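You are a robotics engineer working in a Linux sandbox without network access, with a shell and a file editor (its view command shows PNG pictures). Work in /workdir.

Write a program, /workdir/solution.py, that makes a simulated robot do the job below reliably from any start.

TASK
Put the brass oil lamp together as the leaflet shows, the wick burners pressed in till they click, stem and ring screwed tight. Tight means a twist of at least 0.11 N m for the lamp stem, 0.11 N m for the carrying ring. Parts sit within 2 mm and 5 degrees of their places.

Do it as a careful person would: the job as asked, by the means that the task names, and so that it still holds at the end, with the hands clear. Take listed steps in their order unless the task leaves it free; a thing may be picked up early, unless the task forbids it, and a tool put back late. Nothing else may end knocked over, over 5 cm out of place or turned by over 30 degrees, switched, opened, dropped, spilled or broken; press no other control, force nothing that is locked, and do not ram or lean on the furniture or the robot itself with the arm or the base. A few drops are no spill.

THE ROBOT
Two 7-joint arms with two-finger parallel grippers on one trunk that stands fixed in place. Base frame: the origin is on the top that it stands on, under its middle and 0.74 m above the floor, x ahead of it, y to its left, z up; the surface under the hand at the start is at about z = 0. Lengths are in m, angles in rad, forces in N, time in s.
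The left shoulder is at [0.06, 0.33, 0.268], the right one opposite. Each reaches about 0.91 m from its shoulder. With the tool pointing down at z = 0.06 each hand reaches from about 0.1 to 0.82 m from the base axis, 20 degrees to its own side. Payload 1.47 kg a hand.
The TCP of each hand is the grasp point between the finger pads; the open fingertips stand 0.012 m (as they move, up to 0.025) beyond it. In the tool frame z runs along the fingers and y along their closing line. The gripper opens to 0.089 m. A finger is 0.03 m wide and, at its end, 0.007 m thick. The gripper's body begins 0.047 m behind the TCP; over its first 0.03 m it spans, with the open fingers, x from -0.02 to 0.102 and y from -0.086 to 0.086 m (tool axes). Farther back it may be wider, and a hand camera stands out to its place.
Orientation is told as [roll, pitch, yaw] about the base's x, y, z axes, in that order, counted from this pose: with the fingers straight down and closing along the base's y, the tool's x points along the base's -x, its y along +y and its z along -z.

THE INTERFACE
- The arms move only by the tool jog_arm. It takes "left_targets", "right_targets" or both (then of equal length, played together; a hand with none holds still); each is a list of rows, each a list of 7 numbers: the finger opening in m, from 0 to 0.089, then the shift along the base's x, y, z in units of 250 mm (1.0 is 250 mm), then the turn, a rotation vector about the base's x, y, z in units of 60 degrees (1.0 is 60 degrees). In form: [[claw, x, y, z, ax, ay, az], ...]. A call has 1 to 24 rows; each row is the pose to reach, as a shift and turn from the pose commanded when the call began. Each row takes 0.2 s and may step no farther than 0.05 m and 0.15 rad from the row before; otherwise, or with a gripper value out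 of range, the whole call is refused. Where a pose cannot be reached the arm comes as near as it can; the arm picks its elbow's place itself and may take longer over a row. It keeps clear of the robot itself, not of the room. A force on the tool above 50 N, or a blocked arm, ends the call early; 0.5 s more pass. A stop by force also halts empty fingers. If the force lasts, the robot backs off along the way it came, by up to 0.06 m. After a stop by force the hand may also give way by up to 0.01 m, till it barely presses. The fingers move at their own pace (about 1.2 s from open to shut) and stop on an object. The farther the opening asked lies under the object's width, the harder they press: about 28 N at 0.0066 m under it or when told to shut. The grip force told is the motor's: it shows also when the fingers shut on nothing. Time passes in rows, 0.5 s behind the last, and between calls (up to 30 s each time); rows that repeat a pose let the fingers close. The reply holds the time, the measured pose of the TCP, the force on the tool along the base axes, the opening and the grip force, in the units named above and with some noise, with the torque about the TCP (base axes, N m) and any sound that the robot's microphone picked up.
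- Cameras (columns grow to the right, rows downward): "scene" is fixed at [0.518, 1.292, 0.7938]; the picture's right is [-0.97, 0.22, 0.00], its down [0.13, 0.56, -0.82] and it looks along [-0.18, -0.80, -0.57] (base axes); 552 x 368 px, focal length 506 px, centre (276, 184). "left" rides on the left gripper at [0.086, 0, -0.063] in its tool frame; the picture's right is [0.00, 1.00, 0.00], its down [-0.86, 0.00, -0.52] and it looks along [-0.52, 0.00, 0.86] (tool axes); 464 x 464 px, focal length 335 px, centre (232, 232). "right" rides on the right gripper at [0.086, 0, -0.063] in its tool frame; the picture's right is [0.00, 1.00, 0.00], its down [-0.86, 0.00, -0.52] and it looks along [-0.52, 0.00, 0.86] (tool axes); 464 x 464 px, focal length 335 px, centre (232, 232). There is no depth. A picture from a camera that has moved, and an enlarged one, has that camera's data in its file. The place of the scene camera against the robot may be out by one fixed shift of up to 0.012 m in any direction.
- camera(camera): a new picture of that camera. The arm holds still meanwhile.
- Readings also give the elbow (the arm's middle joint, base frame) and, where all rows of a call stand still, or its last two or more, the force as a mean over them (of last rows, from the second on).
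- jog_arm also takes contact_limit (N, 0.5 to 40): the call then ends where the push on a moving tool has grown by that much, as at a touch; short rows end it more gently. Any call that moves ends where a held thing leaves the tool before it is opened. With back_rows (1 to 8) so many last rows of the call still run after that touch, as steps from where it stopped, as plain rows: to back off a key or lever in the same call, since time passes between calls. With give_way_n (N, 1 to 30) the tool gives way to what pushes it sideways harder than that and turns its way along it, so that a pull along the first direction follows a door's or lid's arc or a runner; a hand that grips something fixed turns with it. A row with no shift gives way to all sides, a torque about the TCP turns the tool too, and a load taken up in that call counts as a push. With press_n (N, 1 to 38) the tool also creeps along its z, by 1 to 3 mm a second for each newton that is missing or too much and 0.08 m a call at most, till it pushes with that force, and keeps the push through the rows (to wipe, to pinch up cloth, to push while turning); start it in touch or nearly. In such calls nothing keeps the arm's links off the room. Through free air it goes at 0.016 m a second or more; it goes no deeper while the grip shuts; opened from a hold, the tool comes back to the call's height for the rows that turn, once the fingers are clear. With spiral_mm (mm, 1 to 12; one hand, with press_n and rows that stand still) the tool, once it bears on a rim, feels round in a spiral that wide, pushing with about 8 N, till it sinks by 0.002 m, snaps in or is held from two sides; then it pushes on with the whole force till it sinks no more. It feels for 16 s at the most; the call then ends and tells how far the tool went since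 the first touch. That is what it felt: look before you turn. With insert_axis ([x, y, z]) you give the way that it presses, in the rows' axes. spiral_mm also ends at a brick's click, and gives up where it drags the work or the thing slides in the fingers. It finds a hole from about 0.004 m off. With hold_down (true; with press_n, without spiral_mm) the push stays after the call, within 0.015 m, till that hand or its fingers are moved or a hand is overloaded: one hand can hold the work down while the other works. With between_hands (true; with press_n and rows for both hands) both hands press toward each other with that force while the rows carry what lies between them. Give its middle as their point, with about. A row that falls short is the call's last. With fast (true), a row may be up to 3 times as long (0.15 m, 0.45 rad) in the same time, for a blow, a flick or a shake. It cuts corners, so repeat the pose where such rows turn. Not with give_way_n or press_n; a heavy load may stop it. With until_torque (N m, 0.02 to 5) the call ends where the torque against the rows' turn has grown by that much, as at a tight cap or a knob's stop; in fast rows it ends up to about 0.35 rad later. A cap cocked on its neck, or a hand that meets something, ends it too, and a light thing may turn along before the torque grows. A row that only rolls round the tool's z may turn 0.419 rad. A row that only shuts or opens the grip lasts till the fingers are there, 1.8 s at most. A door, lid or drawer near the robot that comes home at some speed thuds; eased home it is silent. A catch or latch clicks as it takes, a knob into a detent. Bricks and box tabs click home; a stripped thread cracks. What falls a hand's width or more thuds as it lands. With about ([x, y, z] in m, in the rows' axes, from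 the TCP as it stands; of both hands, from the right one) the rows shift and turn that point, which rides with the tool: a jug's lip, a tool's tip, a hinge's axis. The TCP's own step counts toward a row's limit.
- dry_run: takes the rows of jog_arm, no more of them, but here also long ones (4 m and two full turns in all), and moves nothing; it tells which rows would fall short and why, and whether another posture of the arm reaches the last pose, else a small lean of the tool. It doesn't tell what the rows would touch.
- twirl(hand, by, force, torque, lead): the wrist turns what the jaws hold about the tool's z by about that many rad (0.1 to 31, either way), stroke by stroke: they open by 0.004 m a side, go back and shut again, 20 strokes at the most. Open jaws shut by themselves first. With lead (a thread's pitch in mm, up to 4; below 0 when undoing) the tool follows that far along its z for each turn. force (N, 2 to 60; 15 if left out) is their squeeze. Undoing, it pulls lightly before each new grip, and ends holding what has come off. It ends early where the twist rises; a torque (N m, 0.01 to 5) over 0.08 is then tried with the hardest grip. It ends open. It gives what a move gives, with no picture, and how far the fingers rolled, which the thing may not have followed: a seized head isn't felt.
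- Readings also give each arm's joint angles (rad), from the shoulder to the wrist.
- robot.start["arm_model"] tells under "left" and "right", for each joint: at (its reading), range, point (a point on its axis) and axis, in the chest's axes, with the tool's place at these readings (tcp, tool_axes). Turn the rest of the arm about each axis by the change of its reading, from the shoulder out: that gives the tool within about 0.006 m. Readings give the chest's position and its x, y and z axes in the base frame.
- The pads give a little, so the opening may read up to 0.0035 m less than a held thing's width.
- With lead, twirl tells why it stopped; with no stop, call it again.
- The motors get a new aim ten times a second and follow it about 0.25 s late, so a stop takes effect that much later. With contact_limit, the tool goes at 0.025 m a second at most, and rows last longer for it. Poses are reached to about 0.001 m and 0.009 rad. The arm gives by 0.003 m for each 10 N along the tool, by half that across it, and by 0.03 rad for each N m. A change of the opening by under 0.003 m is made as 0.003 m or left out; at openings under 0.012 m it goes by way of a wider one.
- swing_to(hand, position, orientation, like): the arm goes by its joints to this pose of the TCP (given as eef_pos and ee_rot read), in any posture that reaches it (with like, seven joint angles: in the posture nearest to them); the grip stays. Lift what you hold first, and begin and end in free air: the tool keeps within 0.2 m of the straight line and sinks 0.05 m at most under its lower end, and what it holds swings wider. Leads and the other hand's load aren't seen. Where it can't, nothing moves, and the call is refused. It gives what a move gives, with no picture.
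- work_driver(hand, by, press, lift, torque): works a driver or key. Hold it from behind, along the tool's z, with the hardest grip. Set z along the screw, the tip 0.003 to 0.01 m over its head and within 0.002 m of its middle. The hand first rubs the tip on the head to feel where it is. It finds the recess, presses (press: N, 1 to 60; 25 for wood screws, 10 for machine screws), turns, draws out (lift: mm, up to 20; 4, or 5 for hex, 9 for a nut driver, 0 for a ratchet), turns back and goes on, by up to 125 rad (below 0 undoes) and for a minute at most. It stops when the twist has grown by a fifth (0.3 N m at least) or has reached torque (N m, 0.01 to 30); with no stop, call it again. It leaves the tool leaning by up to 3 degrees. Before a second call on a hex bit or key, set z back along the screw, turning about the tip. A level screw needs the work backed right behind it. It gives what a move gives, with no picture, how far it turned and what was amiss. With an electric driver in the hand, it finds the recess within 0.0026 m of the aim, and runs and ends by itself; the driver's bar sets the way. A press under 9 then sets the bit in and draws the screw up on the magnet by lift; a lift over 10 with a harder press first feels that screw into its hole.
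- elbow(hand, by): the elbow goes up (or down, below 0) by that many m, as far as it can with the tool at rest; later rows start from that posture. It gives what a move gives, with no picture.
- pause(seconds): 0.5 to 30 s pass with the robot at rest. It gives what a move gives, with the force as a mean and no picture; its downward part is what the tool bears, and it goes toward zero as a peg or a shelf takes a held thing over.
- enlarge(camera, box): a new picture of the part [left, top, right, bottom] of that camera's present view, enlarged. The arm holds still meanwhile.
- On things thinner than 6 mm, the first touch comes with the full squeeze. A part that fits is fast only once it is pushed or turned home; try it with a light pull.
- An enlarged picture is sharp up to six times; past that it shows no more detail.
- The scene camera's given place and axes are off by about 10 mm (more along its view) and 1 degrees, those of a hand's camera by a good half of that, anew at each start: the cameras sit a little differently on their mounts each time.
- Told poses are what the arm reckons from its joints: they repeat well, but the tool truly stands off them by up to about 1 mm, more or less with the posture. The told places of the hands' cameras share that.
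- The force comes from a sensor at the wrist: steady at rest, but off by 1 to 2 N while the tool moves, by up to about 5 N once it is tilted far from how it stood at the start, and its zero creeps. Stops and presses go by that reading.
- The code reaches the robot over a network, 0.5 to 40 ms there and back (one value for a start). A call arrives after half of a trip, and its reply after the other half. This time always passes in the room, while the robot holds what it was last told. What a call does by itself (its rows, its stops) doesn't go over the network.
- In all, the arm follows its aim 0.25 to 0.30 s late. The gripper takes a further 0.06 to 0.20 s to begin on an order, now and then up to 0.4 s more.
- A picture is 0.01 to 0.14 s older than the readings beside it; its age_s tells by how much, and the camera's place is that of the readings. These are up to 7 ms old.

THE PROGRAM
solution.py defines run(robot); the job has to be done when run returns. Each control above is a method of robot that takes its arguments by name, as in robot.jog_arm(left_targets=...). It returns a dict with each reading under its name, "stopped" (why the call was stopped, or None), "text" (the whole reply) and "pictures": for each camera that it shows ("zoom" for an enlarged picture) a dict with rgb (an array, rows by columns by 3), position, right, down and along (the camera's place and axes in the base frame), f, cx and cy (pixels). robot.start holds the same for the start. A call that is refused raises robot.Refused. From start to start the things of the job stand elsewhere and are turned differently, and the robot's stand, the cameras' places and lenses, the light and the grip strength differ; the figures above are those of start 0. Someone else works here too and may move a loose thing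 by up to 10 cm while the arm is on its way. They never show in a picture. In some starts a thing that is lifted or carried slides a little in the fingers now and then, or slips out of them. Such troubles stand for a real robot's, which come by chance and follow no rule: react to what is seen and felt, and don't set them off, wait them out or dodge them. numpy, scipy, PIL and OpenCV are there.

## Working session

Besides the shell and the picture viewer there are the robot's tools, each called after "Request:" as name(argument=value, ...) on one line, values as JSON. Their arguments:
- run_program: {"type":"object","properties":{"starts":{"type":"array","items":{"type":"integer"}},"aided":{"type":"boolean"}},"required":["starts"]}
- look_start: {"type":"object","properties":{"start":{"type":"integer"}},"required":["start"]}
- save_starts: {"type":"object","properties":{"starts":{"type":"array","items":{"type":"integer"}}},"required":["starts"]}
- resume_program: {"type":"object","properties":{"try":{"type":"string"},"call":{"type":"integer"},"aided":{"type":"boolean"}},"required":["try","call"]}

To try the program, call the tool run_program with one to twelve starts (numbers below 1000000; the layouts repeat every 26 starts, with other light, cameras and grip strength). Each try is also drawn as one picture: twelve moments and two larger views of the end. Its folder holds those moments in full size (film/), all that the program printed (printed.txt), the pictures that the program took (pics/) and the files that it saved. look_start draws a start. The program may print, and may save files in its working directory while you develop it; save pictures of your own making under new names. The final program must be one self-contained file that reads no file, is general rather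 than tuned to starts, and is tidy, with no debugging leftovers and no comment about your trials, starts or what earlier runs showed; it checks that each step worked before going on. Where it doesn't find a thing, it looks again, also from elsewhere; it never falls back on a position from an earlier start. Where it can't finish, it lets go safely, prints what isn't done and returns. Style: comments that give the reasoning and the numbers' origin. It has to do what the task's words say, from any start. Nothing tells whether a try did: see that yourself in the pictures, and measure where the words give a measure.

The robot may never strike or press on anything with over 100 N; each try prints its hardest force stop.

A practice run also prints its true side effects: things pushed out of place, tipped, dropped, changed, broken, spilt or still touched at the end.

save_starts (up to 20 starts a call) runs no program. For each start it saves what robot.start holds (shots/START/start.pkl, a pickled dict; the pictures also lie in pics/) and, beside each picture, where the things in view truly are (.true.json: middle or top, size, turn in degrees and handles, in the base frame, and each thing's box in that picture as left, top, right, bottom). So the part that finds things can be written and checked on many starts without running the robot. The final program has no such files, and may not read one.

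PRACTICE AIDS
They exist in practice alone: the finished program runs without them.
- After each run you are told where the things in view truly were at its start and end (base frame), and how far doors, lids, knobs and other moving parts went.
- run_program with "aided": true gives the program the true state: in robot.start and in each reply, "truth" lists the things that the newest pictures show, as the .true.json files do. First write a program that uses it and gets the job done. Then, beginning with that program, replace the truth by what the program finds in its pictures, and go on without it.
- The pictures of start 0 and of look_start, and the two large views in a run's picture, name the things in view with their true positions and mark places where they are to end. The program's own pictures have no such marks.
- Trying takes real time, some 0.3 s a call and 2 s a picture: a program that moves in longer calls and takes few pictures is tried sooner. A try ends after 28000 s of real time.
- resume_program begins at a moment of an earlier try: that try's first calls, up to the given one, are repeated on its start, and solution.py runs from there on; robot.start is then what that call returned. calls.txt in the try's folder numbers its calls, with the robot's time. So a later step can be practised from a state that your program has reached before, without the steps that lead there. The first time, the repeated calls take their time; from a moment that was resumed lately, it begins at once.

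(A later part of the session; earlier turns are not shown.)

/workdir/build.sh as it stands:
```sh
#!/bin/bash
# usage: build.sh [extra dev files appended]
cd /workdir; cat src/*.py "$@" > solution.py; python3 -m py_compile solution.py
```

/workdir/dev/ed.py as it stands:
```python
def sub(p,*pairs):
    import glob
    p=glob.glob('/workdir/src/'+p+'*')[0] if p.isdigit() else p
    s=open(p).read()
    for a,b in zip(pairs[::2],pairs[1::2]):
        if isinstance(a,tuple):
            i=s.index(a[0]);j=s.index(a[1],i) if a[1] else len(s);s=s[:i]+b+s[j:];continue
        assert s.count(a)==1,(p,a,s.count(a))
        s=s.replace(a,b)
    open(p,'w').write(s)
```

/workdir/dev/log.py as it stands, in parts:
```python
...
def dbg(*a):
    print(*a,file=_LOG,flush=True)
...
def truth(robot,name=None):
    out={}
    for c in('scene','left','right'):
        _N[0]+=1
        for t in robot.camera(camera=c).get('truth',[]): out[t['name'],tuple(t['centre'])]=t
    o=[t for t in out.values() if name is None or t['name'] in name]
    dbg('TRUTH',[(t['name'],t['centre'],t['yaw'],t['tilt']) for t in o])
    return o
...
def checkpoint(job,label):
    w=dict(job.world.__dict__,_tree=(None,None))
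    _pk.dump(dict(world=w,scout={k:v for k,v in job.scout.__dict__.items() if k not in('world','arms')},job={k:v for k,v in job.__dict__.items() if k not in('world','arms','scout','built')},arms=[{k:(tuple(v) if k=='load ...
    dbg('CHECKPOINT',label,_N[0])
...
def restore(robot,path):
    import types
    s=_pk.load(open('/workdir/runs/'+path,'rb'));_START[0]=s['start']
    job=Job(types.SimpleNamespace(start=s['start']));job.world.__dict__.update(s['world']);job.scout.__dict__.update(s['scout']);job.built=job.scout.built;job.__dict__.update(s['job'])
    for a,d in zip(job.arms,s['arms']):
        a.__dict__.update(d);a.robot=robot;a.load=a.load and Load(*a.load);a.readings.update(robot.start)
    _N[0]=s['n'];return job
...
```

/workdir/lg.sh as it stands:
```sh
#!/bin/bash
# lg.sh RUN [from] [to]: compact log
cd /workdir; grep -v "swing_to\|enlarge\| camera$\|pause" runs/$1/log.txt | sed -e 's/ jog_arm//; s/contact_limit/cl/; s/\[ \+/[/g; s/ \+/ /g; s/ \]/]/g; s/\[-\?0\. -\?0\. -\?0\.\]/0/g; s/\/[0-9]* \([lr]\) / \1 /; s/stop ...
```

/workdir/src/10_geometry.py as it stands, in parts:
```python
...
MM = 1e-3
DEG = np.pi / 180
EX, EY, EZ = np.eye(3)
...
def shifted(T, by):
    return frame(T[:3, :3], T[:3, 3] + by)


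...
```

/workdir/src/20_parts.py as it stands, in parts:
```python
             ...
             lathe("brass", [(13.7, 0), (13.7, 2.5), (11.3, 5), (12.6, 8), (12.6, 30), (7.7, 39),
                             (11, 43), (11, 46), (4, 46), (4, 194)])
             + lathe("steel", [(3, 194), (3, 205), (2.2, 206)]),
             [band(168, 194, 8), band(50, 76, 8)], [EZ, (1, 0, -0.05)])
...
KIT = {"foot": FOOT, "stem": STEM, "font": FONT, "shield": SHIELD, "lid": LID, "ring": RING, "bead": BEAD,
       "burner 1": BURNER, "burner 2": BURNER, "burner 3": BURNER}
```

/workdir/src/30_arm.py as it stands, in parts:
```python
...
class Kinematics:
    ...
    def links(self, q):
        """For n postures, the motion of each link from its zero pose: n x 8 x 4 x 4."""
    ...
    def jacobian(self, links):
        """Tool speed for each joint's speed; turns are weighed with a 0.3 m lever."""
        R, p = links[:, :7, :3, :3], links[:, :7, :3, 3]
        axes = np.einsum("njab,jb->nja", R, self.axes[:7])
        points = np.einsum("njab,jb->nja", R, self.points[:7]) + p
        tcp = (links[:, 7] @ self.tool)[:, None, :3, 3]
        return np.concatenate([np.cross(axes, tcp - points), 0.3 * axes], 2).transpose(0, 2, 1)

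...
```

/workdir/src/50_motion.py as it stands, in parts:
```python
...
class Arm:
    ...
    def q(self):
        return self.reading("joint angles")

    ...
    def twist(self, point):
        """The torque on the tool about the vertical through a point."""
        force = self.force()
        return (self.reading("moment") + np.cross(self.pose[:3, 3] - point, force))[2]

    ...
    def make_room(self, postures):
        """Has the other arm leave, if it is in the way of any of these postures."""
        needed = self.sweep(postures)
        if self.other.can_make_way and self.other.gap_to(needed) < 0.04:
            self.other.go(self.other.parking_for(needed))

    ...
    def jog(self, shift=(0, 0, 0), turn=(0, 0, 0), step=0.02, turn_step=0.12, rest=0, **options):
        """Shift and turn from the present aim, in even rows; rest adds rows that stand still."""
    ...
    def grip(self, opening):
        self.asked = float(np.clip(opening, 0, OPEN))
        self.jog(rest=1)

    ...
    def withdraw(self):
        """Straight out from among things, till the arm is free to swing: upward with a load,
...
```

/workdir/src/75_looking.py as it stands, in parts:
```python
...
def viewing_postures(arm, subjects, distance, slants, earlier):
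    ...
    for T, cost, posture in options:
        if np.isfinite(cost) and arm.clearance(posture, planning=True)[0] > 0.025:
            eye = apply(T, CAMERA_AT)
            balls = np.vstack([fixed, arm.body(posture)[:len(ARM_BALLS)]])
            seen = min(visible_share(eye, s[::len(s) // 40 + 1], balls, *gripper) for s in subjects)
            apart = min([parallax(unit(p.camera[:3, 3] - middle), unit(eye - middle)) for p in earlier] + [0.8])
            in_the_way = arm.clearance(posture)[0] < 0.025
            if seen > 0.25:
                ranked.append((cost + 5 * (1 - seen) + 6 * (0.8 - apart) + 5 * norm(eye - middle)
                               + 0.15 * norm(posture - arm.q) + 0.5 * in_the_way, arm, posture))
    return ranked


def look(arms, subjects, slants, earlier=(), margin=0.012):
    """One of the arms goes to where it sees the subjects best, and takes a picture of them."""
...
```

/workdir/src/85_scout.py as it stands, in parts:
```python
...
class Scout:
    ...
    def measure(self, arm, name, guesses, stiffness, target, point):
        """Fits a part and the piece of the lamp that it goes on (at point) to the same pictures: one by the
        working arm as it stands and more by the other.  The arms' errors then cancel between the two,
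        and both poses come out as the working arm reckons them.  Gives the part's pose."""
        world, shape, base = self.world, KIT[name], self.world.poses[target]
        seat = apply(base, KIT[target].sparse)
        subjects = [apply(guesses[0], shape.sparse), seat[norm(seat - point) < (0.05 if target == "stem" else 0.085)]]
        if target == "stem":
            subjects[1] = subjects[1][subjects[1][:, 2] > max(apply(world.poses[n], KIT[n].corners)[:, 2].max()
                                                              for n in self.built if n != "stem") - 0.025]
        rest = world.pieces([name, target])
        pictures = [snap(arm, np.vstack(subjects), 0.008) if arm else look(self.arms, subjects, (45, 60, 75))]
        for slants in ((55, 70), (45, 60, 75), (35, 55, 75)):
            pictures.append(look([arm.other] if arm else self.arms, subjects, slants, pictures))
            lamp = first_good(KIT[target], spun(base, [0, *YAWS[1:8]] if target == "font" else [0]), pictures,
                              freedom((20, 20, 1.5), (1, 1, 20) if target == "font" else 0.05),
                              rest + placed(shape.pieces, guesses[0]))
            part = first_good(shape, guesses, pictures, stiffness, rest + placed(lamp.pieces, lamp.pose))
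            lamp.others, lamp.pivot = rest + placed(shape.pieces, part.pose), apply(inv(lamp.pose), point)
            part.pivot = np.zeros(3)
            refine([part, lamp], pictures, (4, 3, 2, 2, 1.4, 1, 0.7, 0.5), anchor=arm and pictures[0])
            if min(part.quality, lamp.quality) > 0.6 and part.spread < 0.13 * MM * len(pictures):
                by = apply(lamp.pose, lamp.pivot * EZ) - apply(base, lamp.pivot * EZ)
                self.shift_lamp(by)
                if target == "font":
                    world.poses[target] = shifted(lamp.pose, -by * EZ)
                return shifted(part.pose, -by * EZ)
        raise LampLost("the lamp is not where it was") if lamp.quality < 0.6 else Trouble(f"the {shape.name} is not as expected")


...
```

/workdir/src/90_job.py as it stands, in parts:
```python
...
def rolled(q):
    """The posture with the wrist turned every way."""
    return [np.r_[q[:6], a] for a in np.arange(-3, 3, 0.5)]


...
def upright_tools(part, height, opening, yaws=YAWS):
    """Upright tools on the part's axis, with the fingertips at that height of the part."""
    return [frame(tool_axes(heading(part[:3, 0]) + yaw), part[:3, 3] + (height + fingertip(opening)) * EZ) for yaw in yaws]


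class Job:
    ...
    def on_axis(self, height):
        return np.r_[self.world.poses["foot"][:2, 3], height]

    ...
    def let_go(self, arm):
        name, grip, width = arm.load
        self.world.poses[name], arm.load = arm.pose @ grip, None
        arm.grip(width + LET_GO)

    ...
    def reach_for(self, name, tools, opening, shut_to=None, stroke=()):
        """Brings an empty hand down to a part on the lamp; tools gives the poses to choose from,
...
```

View /tmp/m.png

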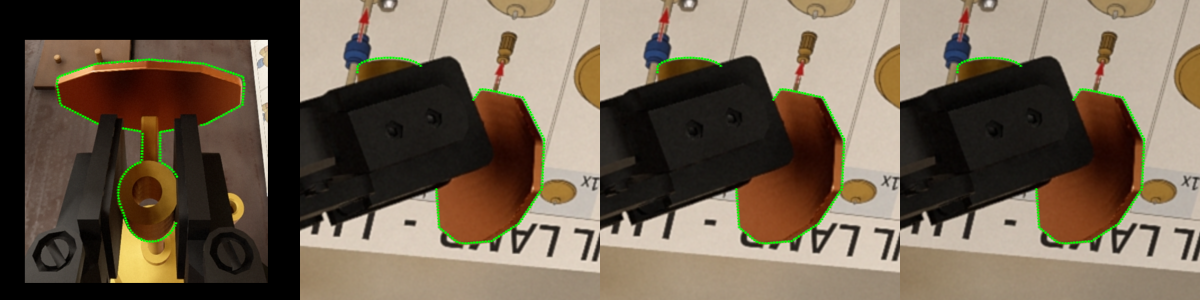

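```bash
cd /workdir && python3 - <<'EOF'
exec(open('dev/ed.py').read())
sub('20','(4, 46), (4, 194)]','(4, 46), (4, 190)]','[(3, 194), (3, 205)','[(4, 190), (4, 194), (3, 194), (3, 205)')
sub('75','6 * (0.8 - apart) + 5','6 * (0.8 - apart) + 6 * (apart < 0.15) + 5')
sub('85','''        for slants in ((55, 70), (45, 60, 75), (35, 55, 75)):
            pictures.append(look([arm.other] if arm else self.arms, subjects, slants, pictures))
''','''        telling = pictures
        for slants in ((55, 70), (45, 60, 75), (35, 55, 80)):
            pictures.append(look([arm.other] if arm else self.arms, subjects, slants, telling))
''','''                return shifted(part.pose, -by * EZ)
''','''                return shifted(part.pose, -by * EZ)
            telling = pictures if pictures[0] in lamp.qualities else pictures[1:]
''')
EOF
cat > dev/e5.py <<'EOF'
@guarded
def run(robot):
    job=restore(robot,'019_start23/state_342.pkl')
    for n,f in (('shield',job.thread_on),('ring',job.screw_on_ring)):
        f(n)
        if n!='ring': job.built.append(n)
        checkpoint(job,n);truth(robot,[KIT[n].name,'lamp foot','oil font'])
EOF
./build.sh dev/log.py dev/e5.py; tail -2 runs/019_start23/calls.txt
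```

```text
376 695.6 s enlarge
377 696.8 s enlarge
```

Request:
resume_program(try="019_start23", call=342, aided=true)

```text
start 23: the program ran to its end; ended at 805 s after 104 calls; force stops 0; side effects: lamp ring is still touched; picture: runs/020_start23/film.png
truly, at the start (base frame, m): lamp foot middle [0.386, 0.149, 0.026], turned 76.0 degrees; glazed bead middle [0.263, 0.272, 0.016], turned -81.0 degrees; oil font middle [0.316, -0.045, 0.041], turned 91.0 degrees; font lid middle [0.174, 0.182, 0.015], turned -72.0 degrees; light shield middle [0.399, 0.289, 0.02], turned -117.0 degrees; lamp stem middle [0.31, 0.485, 0.113], turned -90.0 degrees; wick burner middle [0.178, 0.078, 0.007], turned 55.0 degrees; wick burner middle [0.444, 0.029, 0.007], turned 58.0 degrees; wick burner middle [0.124, -0.091, 0.007], turned -102.0 degrees; carrying ring middle [0.417, -0.082, 0.006], turned -13.0 degrees; leaflet middle [0.601, 0.223, 0.133], turned -94.0 degrees
truly, at the end (base frame, m): lamp foot middle [0.386, 0.149, 0.026], turned 76.0 degrees; glazed bead middle [0.387, 0.148, 0.102], turned -168.0 degrees; oil font middle [0.398, 0.156, 0.143], turned 120.0 degrees; font lid middle [0.387, 0.149, 0.177], turned -98.0 degrees; light shield middle [0.386, 0.16, 0.216], turned 0.0 degrees; lamp stem middle [0.386, 0.149, 0.143], turned -140.0 degrees; wick burner middle [0.178, 0.078, 0.007], turned 55.0 degrees; wick burner middle [0.386, 0.094, 0.162], turned -58.0 degrees; wick burner middle [0.124, -0.091, 0.007], turned -102.0 degrees; carrying ring middle [0.386, 0.149, 0.269], turned 105.0 degrees; leaflet middle [0.601, 0.223, 0.133], turned -94.0 degrees
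```

```bash
cd /workdir && cat > lq.sh <<'EOF'
#!/bin/bash
# quiet log: only eventful lines
cd /workdir; ./lg.sh $1 | sed 's/; the commanded.*//; s/about=[^]]*\]//; s/stopped in row [0-9]* ([a-z]* hand): //' | grep -v "F \[-\?[0-3]\.[0-9]\? -\?[0-3]\.[0-9]\? -\?[0-3]\.[0-9]\?\] .*N$" | grep -v "^ File\|\^\|^  F[0-9]" | cut -c1-${W:-180}
EOF
chmod +x lq.sh; ./lq.sh 020_start23; ./lg.sh 020_start23 | tail -7 | cut -c1-160; grep -c swing_to runs/020_start23/log.txt
```

```text
 :: recognise shield q1.00 [1. 0.99] [377.3 299. 31.4] lean90.0 yaw-116.8 [0s]
 :: plan_transfer shield c1.3 l w18 pitch -23>67 roll -0 [-8. 8.] [3s]
 :: measure [385.5 149.6 263.2] lean0.1 yaw-0.1 lamp [386.3 149.6 39.9] lean0.0 yaw164.4 [3s]
#379 t706 l 18x w0.008 [-0. -0. -20.5] 0 cl=3.5 -> [386.7 143.5 255.1] F [-1.1 -0.7 -1.8] M [0.16 -0.03 -0.07] w17.5/26N CONTACT
#385 t714 l 18x w0.008 [-0. -0. -20.5] 0 cl=3.5 -> [386.4 143.5 254.9] F [-0.9 -0.9 -1.8] M [0.17 -0.02 -0.07] w17.5/25N CONTACT
#391 t722 l 17x w0.008 [-0. -0. -20.3] 0 cl=3.5 -> [385.6 144. 255.] F [0.1 -1.8 -2.] M [0.16 -0.03 -0.04] w17.5/25N CONTACT
 :: measure [386.4 148.2 192.4] lean1.9 yaw-0.5 lamp [386.4 148.7 39.9] lean0.0 yaw164.4 [8s]
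 :: inspect 0.4 mm high [8s]
CHECKPOINT shield 410
TRUTH [('lamp foot', [0.386, 0.149, 0.026], 76.0, 0), ('oil font', [0.398, 0.156, 0.143], 120.0, 0), ('light shield', [0.386, 0.16, 0.216], 0.0, 2)]
 :: recognise ring q0.96 [1. 0.93] [423.5 -52.7 9.] lean95.2 yaw-12.7 [0s]
 :: plan_transfer ring c2.4 r w16 pitch 43>-53 roll 0 [-12. 20.] [7s]
 :: measure [387.8 148.2 262.3] lean0.8 yaw104.7 lamp [386.9 149.1 39.9] lean0.0 yaw164.4 [2s]
#443 t805 r 10x w0.006 [-0. -0. -11.] 0 cl=3.5 -> [363.4 142.6 247.2] F [-0.4 0. -2.] M [-0.04 -0.15 -0.08] w16.1/25N CONTACT
CHECKPOINT ring 443
TRUTH [('lamp foot', [0.386, 0.149, 0.026], 76.0, 0), ('oil font', [0.398, 0.156, 0.143], 120.0, 0), ('carrying ring', [0.386, 0.149, 0.269], 105.0, 0)]
 :: measure [387.8 148.2 262.3] lean0.8 yaw104.7 lamp [386.9 149.1 39.9] lean0.0 yaw164.4 [2s]
#440 t801 r 1x w0.006 [-1.2 0.9 -7.7] [0.7 -0.2 0.1] cl=4 -> [362.6 143.5 264.9] F [0.5 1.2 -1.8] M [-0.08 -0.07 -0.11] w16.1/25N
#441 t802 r 1x w0.006 [0.8 -0.5 -7.3] [0.1 -0.2 0.] cl=4 -> [363.7 142.8 257.3] F [0.5 0.6 -1.9] M [-0.04 -0.09 -0.05] w16.1/25N
#442 t803 r 1x w0.006 [-0.2 0.1 0.] 0 -> [363.5 143. 257.6] F [0.4 0.5 -1.8] M [-0.04 -0.09 -0.04] w16.1/25N
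#443 t805 r 10x w0.006 [-0. -0. -11.] 0 cl=3.5 -> [363.4 142.6 247.2] F [-0.4 0. -2.] M [-0.04 -0.15 -0.08] w16.1/25N stopped in row 10 (right hand): CONTACT; t
CHECKPOINT ring 443
TRUTH [('lamp foot', [0.386, 0.149, 0.026], 76.0, 0), ('oil font', [0.398, 0.156, 0.143], 120.0, 0), ('carrying ring', [0.386, 0.149, 0.269], 105.0, 0)]
29
```

View /workdir/runs/020_start23/film.png

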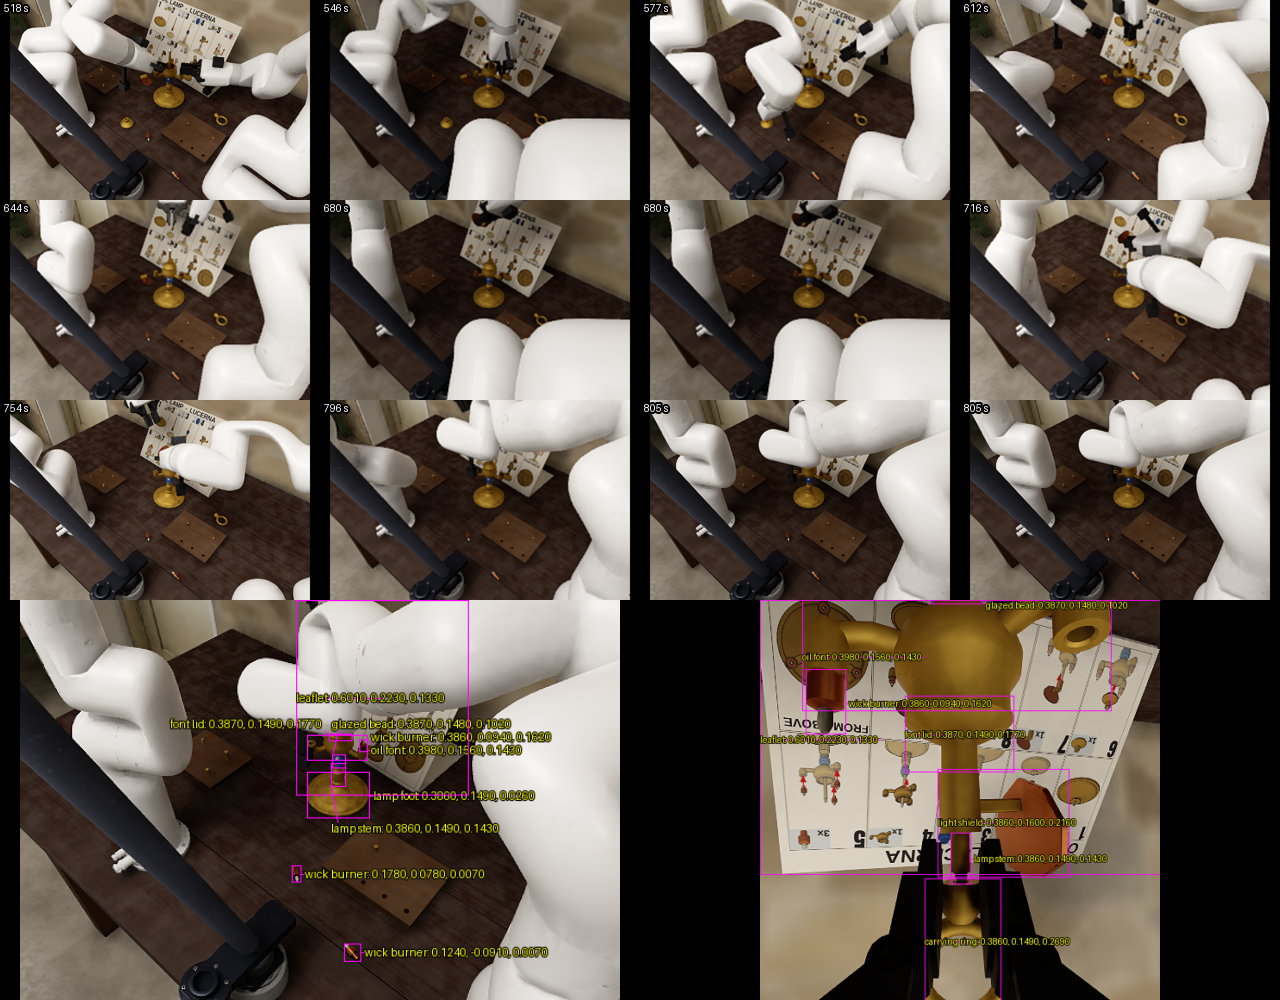

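```bash
cd /workdir && cat > dev/e5.py <<'EOF'
@guarded
def run(robot):
    job=restore(robot,'020_start23/state_443.pkl');n='ring'
    arm=job.arms[1];job.let_go(arm);arm.withdraw();truth(robot,['carrying ring'])
    arm,h=job.reach_for(n,lambda T:upright_tools(T,0.042,0.008,(0,np.pi)),0.03,0.008);arm.make_room(rolled(arm.q));checkpoint(job,'over')
    sense=-np.sign(arm.kin.jacobian(arm.kin.links(arm.q))[0, 5, 6])
    for i in range(16):
        stroke=np.pi/2-sense*arm.q[6];dbg('q',arm.q,sense)
        if stroke>0:
            arm.grip(0)
            if arm.jog(-stroke/(2*np.pi)*MM*EZ,-stroke*EZ,turn_step=0.14,until_torque=0.08)['stopped']:
                if arm.twist(job.on_axis(0))>0.04: break
                continue
        arm.grip(0.056);arm.jog(turn=np.pi*EZ,turn_step=0.4);truth(robot,['carrying ring'])
    truth(robot,['carrying ring','lamp foot','lamp stem']);checkpoint(job,'snug')
    arm.jog(-3*MM*EZ)
    for i in range(12):
        arm.jog(turn=-5*DEG*EZ,turn_step=2*DEG,rest=2)
        if i%4==3: truth(robot,['carrying ring','lamp foot','lamp stem'])
EOF
./build.sh dev/log.py dev/e5.py
```

```text
(no output)
```

Request:
resume_program(try="020_start23", call=443, aided=true)

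```text
start 23: the program ran to its end; ended at 971 s after 125 calls; force stops 0; side effects: lamp ring is still touched; picture: runs/021_start23/film.png
truly, at the start (base frame, m): lamp foot middle [0.386, 0.149, 0.026], turned 76.0 degrees; glazed bead middle [0.263, 0.272, 0.016], turned -81.0 degrees; oil font middle [0.316, -0.045, 0.041], turned 91.0 degrees; font lid middle [0.174, 0.182, 0.015], turned -72.0 degrees; light shield middle [0.399, 0.289, 0.02], turned -117.0 degrees; lamp stem middle [0.31, 0.485, 0.113], turned -90.0 degrees; wick burner middle [0.178, 0.078, 0.007], turned 55.0 degrees; wick burner middle [0.444, 0.029, 0.007], turned 58.0 degrees; wick burner middle [0.124, -0.091, 0.007], turned -102.0 degrees; carrying ring middle [0.417, -0.082, 0.006], turned -13.0 degrees; leaflet middle [0.601, 0.223, 0.133], turned -94.0 degrees
truly, at the end (base frame, m): lamp foot middle [0.387, 0.149, 0.026], turned 23.0 degrees; glazed bead middle [0.387, 0.148, 0.102], turned 139.0 degrees; oil font middle [0.4, 0.144, 0.143], turned 70.0 degrees; font lid middle [0.387, 0.148, 0.177], turned -148.0 degrees; light shield middle [0.396, 0.156, 0.216], turned -51.0 degrees; lamp stem middle [0.387, 0.149, 0.143], turned 167.0 degrees; wick burner middle [0.345, 0.113, 0.162], turned -108.0 degrees; carrying ring middle [0.387, 0.149, 0.265], turned 52.0 degrees; leaflet middle [0.601, 0.223, 0.133], turned -94.0 degrees
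```

```bash
cd /workdir && ./lg.sh 021_start23 | sed 's/; the commanded.*//; s/stopped in row [0-9]* ([a-z]* hand): //; s/until_torque/ut/' | grep -v "^  F[0-9]\|w0.056\|^q" | cut -c1-175
```

```text
#444 t806 r 2x w0.023 0 0 -> [363.6 142.7 247.1] F [0.3 0.7 -1.3] M [-0.04 -0.11 -0.07] w23.2/0N
#445 t808 r 4x w0.023 [-30.9 -8.6 23.9] 0 -> [332.4 133.7 270.8] F [0.6 0.7 -1.1] M [-0.05 -0.06 -0.06] w23.2/0N
TRUTH [('carrying ring', [0.386, 0.149, 0.269], 105.0, 0)]
#449 t809 l 2x w0.030 0 0 -> [437.9 236.3 389.8] F [0.2 0.6 0.3] M [-0.05 0.01 0.01] w29.5/0N
 :: measure [385.8 149.1 237.] lean0.1 yaw105.3 lamp [385.8 149.1 39.9] lean0.0 yaw164.4 [2s]
 :: inspect 3.0 mm high [2s]
#462 t832 l 2x w0.030 [-1.3 -0.3 -25.5] [0. -0.1 0.1] cl=4 -> [385.8 148.7 329.1] F [-0.1 0.2 0.2] M [-0.03 -0.01 0.] w29.5/0N
#463 t833 l 1x w0.030 [0. 0.2 -0.] 0 -> [385.7 148.9 328.8] F [0. 0.3 0.3] M [-0.05 -0.01 0.] w29.5/0N
#464 t835 l 9x w0.030 [-0. -0. -25.] 0 cl=4 -> [385.7 148.9 304.1] F [-0.3 0. 0.] M [0.01 -0.04 0.] w29.5/0N
CHECKPOINT over 466
#467 t841 l 2x w0.000 0 0 -> [385.9 149.1 303.7] F [0. 0.2 0.3] M [-0.02 -0.06 0.01] w7.9/28N
#468 t846 l 24x w0.000 [-0. -0. -0.5] [-0. -0. -188.1] ut=0.08 -> [386. 148.2 303.2] F [1.8 -2. 0.] M [-0.19 -0.18 0.02] w7.9/28N
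#469 t847 l 2x w0.000 0 [-0. -0. -15.7] ut=0.08 -> [385.8 148.3 303.1] F [1.8 -2.4 0.] M [-0.05 -0.06 0.03] w7.9/28N
TRUTH [('carrying ring', [0.386, 0.149, 0.268], -99.0, 0)]
#475 t853 l 2x w0.000 0 0 -> [385.8 148.8 303.2] F [0.9 0. 0.2] M [0. -0.03 0.02] w7.9/28N
#476 t858 l 23x w0.000 [-0. -0. -0.5] [-0. -0. -182.8] ut=0.08 -> [385.9 148.6 302.7] F [0.3 -0.3 0.2] M [-0.01 -0.03 0.] w7.9/28N
TRUTH [('carrying ring', [0.386, 0.149, 0.268], 79.0, 0)]
#482 t864 l 2x w0.000 0 0 -> [386.1 148.8 303.5] F [0. 0.1 0.1] M [-0.02 -0.02 0.02] w7.9/28N
#483 t869 l 23x w0.000 [-0. -0. -0.5] [-0. -0. -180.6] ut=0.08 -> [386.1 148.5 302.8] F [0. -0.3 0.3] M [-0.01 -0.04 -0.01] w7.9/28N
TRUTH [('carrying ring', [0.386, 0.149, 0.267], -102.0, 0)]
#489 t875 l 2x w0.000 0 0 -> [385.8 148.5 302.4] F [0.7 -0.3 0.] M [0.01 -0.06 0.] w7.9/28N
#490 t882 l 23x w0.000 [-0. -0. -0.5] [-0. -0. -180.2] ut=0.08 -> [386. 148.7 301.9] F [-0.2 0.2 0.3] M [0. -0.06 0.01] w7.9/28N
TRUTH [('carrying ring', [0.386, 0.149, 0.267], 78.0, 0)]
#496 t888 l 2x w0.000 0 0 -> [386. 149.2 301.8] F [0.9 -0.2 -0.1] M [-0.01 -0.08 0.02] w7.9/28N
#497 t894 l 23x w0.000 [-0. -0. -0.5] [-0. -0. -180.4] ut=0.08 -> [385.9 148.3 301.5] F [1.9 -2. 0.1] M [-0.2 -0.17 0.02] w7.9/28N
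TRUTH [('carrying ring', [0.386, 0.149, 0.266], -103.0, 0)]
#503 t900 l 2x w0.000 0 0 -> [386.2 148.3 301.3] F [0.2 -0.1 0.1] M [-0.01 -0.07 -0.01] w7.9/28N
#504 t906 l 23x w0.000 [-0. -0. -0.5] [-0. -0. -180.] ut=0.08 -> [386.1 149. 300.9] F [-0.1 0.3 0.2] M [-0.02 -0.06 0.] w7.9/28N
TRUTH [('carrying ring', [0.386, 0.149, 0.266], 77.0, 0)]
#510 t912 l 2x w0.000 0 0 -> [385.9 148.5 300.6] F [0. 0.1 0.] M [-0.03 -0.08 0.01] w7.9/28N
#511 t918 l 23x w0.000 [-0. -0. -0.5] [-0. -0. -180.1] ut=0.08 -> [386.2 148.7 300.] F [-0.1 0.1 0.1] M [-0.02 -0.04 0.01] w7.9/28N
TRUTH [('carrying ring', [0.386, 0.149, 0.265], -103.0, 0)]
#517 t924 l 2x w0.000 0 0 -> [385.7 148.9 300.1] F [1.5 -0.7 0.1] M [-0.04 -0.09 0.] w7.9/28N
#518 t928 l 23x w0.000 [-0. -0. -0.5] [-0. -0. -179.9] ut=0.08 -> [386. 148.7 299.9] F [0.2 0.2 0.3] M [-0.02 -0.05 -0.1] w7.9/27N the torque grew by the amount asked
#520 t930 l 2x w0.000 0 0 -> [386. 148.7 299.9] F [0. 0.2 0.4] M [-0.02 -0.06 -0.08] w7.9/28N
#521 t931 l 7x w0.000 [-0. -0. -0.2] [-0. -0. -55.9] ut=0.08 -> [386.1 148.7 299.9] F [-0.1 0.4 0.3] M [-0.03 -0.05 -0.11] w7.9/28N the torque grew by the amount asked
#523 t933 l 2x w0.000 0 0 -> [386.1 148.7 299.9] F [-0.1 0.1 0.3] M [0. -0.04 -0.09] w7.9/28N
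#524 t934 l 7x w0.000 [-0. -0. -0.2] [-0. -0. -54.] ut=0.08 -> [386.2 148.7 299.9] F [-0.4 0. 0.3] M [-0.01 -0.07 -0.1] w7.9/28N the torque grew by the amount asked
#526 t936 l 2x w0.000 0 0 -> [386.1 148.7 299.9] F [-0.2 -0.1 0.3] M [-0.01 -0.05 -0.08] w7.9/28N
#527 t937 l 7x w0.000 [-0. -0. -0.1] [-0. -0. -52.6] ut=0.08 -> [386.2 148.7 299.9] F [-0.3 0.1 0.4] M [-0.02 -0.06 -0.11] w7.9/29N the torque grew by the amount asked
#529 t939 l 2x w0.000 0 0 -> [386.1 148.7 299.9] F [-0.3 0.3 0.3] M [-0.05 -0.05 -0.1] w7.9/28N
#530 t940 l 7x w0.000 [-0. -0. -0.1] [-0. -0. -51.5] ut=0.08 -> [386.1 148.7 299.9] F [-0.4 0.3 0.4] M [-0.01 -0.09 -0.14] w7.9/28N the torque grew by the amount asked
#532 t941 l 2x w0.000 0 0 -> [386.1 148.7 299.9] F [-0.3 0.1 0.2] M [-0.01 -0.06 -0.12] w7.9/27N
#533 t942 l 7x w0.000 [-0. -0. -0.1] [-0. -0. -50.] ut=0.08 -> [386.1 148.7 299.9] F [-0.1 0.3 0.4] M [-0.01 -0.05 -0.15] w7.9/27N the torque grew by the amount asked
#535 t944 l 2x w0.000 0 0 -> [386.1 148.7 299.9] F [-0.1 0.3 0.4] M [-0.02 -0.02 -0.13] w7.9/28N
#536 t945 l 7x w0.000 [-0. -0. -0.1] [-0. -0. -48.7] ut=0.08 -> [386.2 148.7 299.9] F [-0.3 0. 0.3] M [0. -0.04 -0.15] w7.9/28N the torque grew by the amount asked
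#538 t947 l 2x w0.000 0 0 -> [386.1 148.7 299.9] F [-0.2 -0.3 0.2] M [0.02 -0.03 -0.13] w7.9/27N
#539 t948 l 6x w0.000 [-0. -0. -0.1] [-0. -0. -47.1] ut=0.08 -> [386.2 148.8 299.9] F [-0.4 -0.1 0.4] M [-0.01 -0.04 -0.16] w7.9/28N the torque grew by the amount asked
#541 t950 l 2x w0.000 0 0 -> [386.1 148.8 299.9] F [-0.4 -0.2 0.3] M [0. -0.06 -0.13] w7.9/28N
#542 t951 l 6x w0.000 [-0. -0. -0.1] [-0. -0. -45.6] ut=0.08 -> [386.1 148.8 299.9] F [-0.6 0.4 0.4] M [0. -0.07 -0.15] w7.9/28N the torque grew by the amount asked
TRUTH [('lamp foot', [0.386, 0.149, 0.026], 74.0, 0), ('lamp stem', [0.386, 0.149, 0.143], -139.0, 0), ('carrying ring', [0.386, 0.149, 0.265], 110.0, 0)]
CHECKPOINT snug 546
#547 t952 l 1x w0.000 [-0. -0. -3.] 0 -> [386.3 148.8 299.9] F [-2.1 1.2 5.6] M [0.04 0.03 -0.13] w7.9/28N
#548 t954 l 5x w0.000 0 [-0. -0. -5.] -> [386.3 148.8 299.8] F [-2.6 1. 5.9] M [0.04 0.05 0.2] w7.9/28N
#549 t956 l 5x w0.000 0 [-0. -0. -5.] -> [386.5 149. 300.] F [-1.4 1.1 5.5] M [0.04 0.01 0.5] w8.4/28N
#550 t957 l 5x w0.000 0 [-0. -0. -5.] -> [386.5 148.9 300.] F [-0.2 -0.7 5.] M [0.05 0.03 0.54] w8.4/28N
#551 t959 l 5x w0.000 0 [-0. -0. -5.] -> [386.5 148.5 300.] F [-1.5 0.9 5.4] M [-0.1 -0.07 0.52] w8.4/28N
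TRUTH [('lamp foot', [0.387, 0.149, 0.026], 63.0, 0), ('lamp stem', [0.387, 0.149, 0.143], -153.0, 0), ('carrying ring', [0.387, 0.148, 0.265], 92.0, 0)]
#555 t960 l 5x w0.000 0 [-0. -0. -5.] -> [386.3 148.6 300.] F [1.3 -0.3 5.1] M [0.01 -0.01 0.47] w8.4/28N
#556 t962 l 5x w0.000 0 [-0. -0. -5.] -> [386.5 149. 300.] F [1.2 -0.4 5.3] M [0.03 -0.01 0.51] w8.4/28N
#557 t963 l 5x w0.000 0 [-0. -0. -5.] -> [386.3 148.5 300.] F [-1.6 0.5 6.2] M [0.03 0.04 0.57] w8.4/28N
#558 t965 l 5x w0.000 0 [-0. -0. -5.] -> [386.3 148.7 300.] F [-1.7 -0.5 5.7] M [0.05 -0.04 0.57] w8.4/28N
TRUTH [('lamp foot', [0.387, 0.149, 0.026], 43.0, 0), ('lamp stem', [0.387, 0.149, 0.143], -172.0, 0), ('carrying ring', [0.387, 0.149, 0.265], 73.0, 0)]
#562 t966 l 5x w0.000 0 [-0. -0. -5.] -> [386.6 148.4 299.8] F [1.2 -0.6 5.2] M [-0.11 -0.07 0.5] w8.4/28N
#563 t968 l 5x w0.000 0 [-0. -0. -5.] -> [386.6 148.7 299.8] F [-0.4 -0.7 5.6] M [-0.01 -0.06 0.58] w8.4/28N
#564 t970 l 5x w0.000 0 [-0. -0. -5.] -> [386.7 148.6 299.8] F [-0.5 0.9 5.9] M [0.05 -0.03 0.57] w8.4/28N
#565 t971 l 5x w0.000 0 [-0. -0. -5.] -> [386.9 148.6 299.7] F [-0.7 0.1 5.7] M [-0.04 -0.01 0.54] w8.4/28N
TRUTH [('lamp foot', [0.387, 0.149, 0.026], 23.0, 0), ('lamp stem', [0.387, 0.149, 0.143], 167.0, 0), ('carrying ring', [0.387, 0.149, 0.265], 52.0, 0)]
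```

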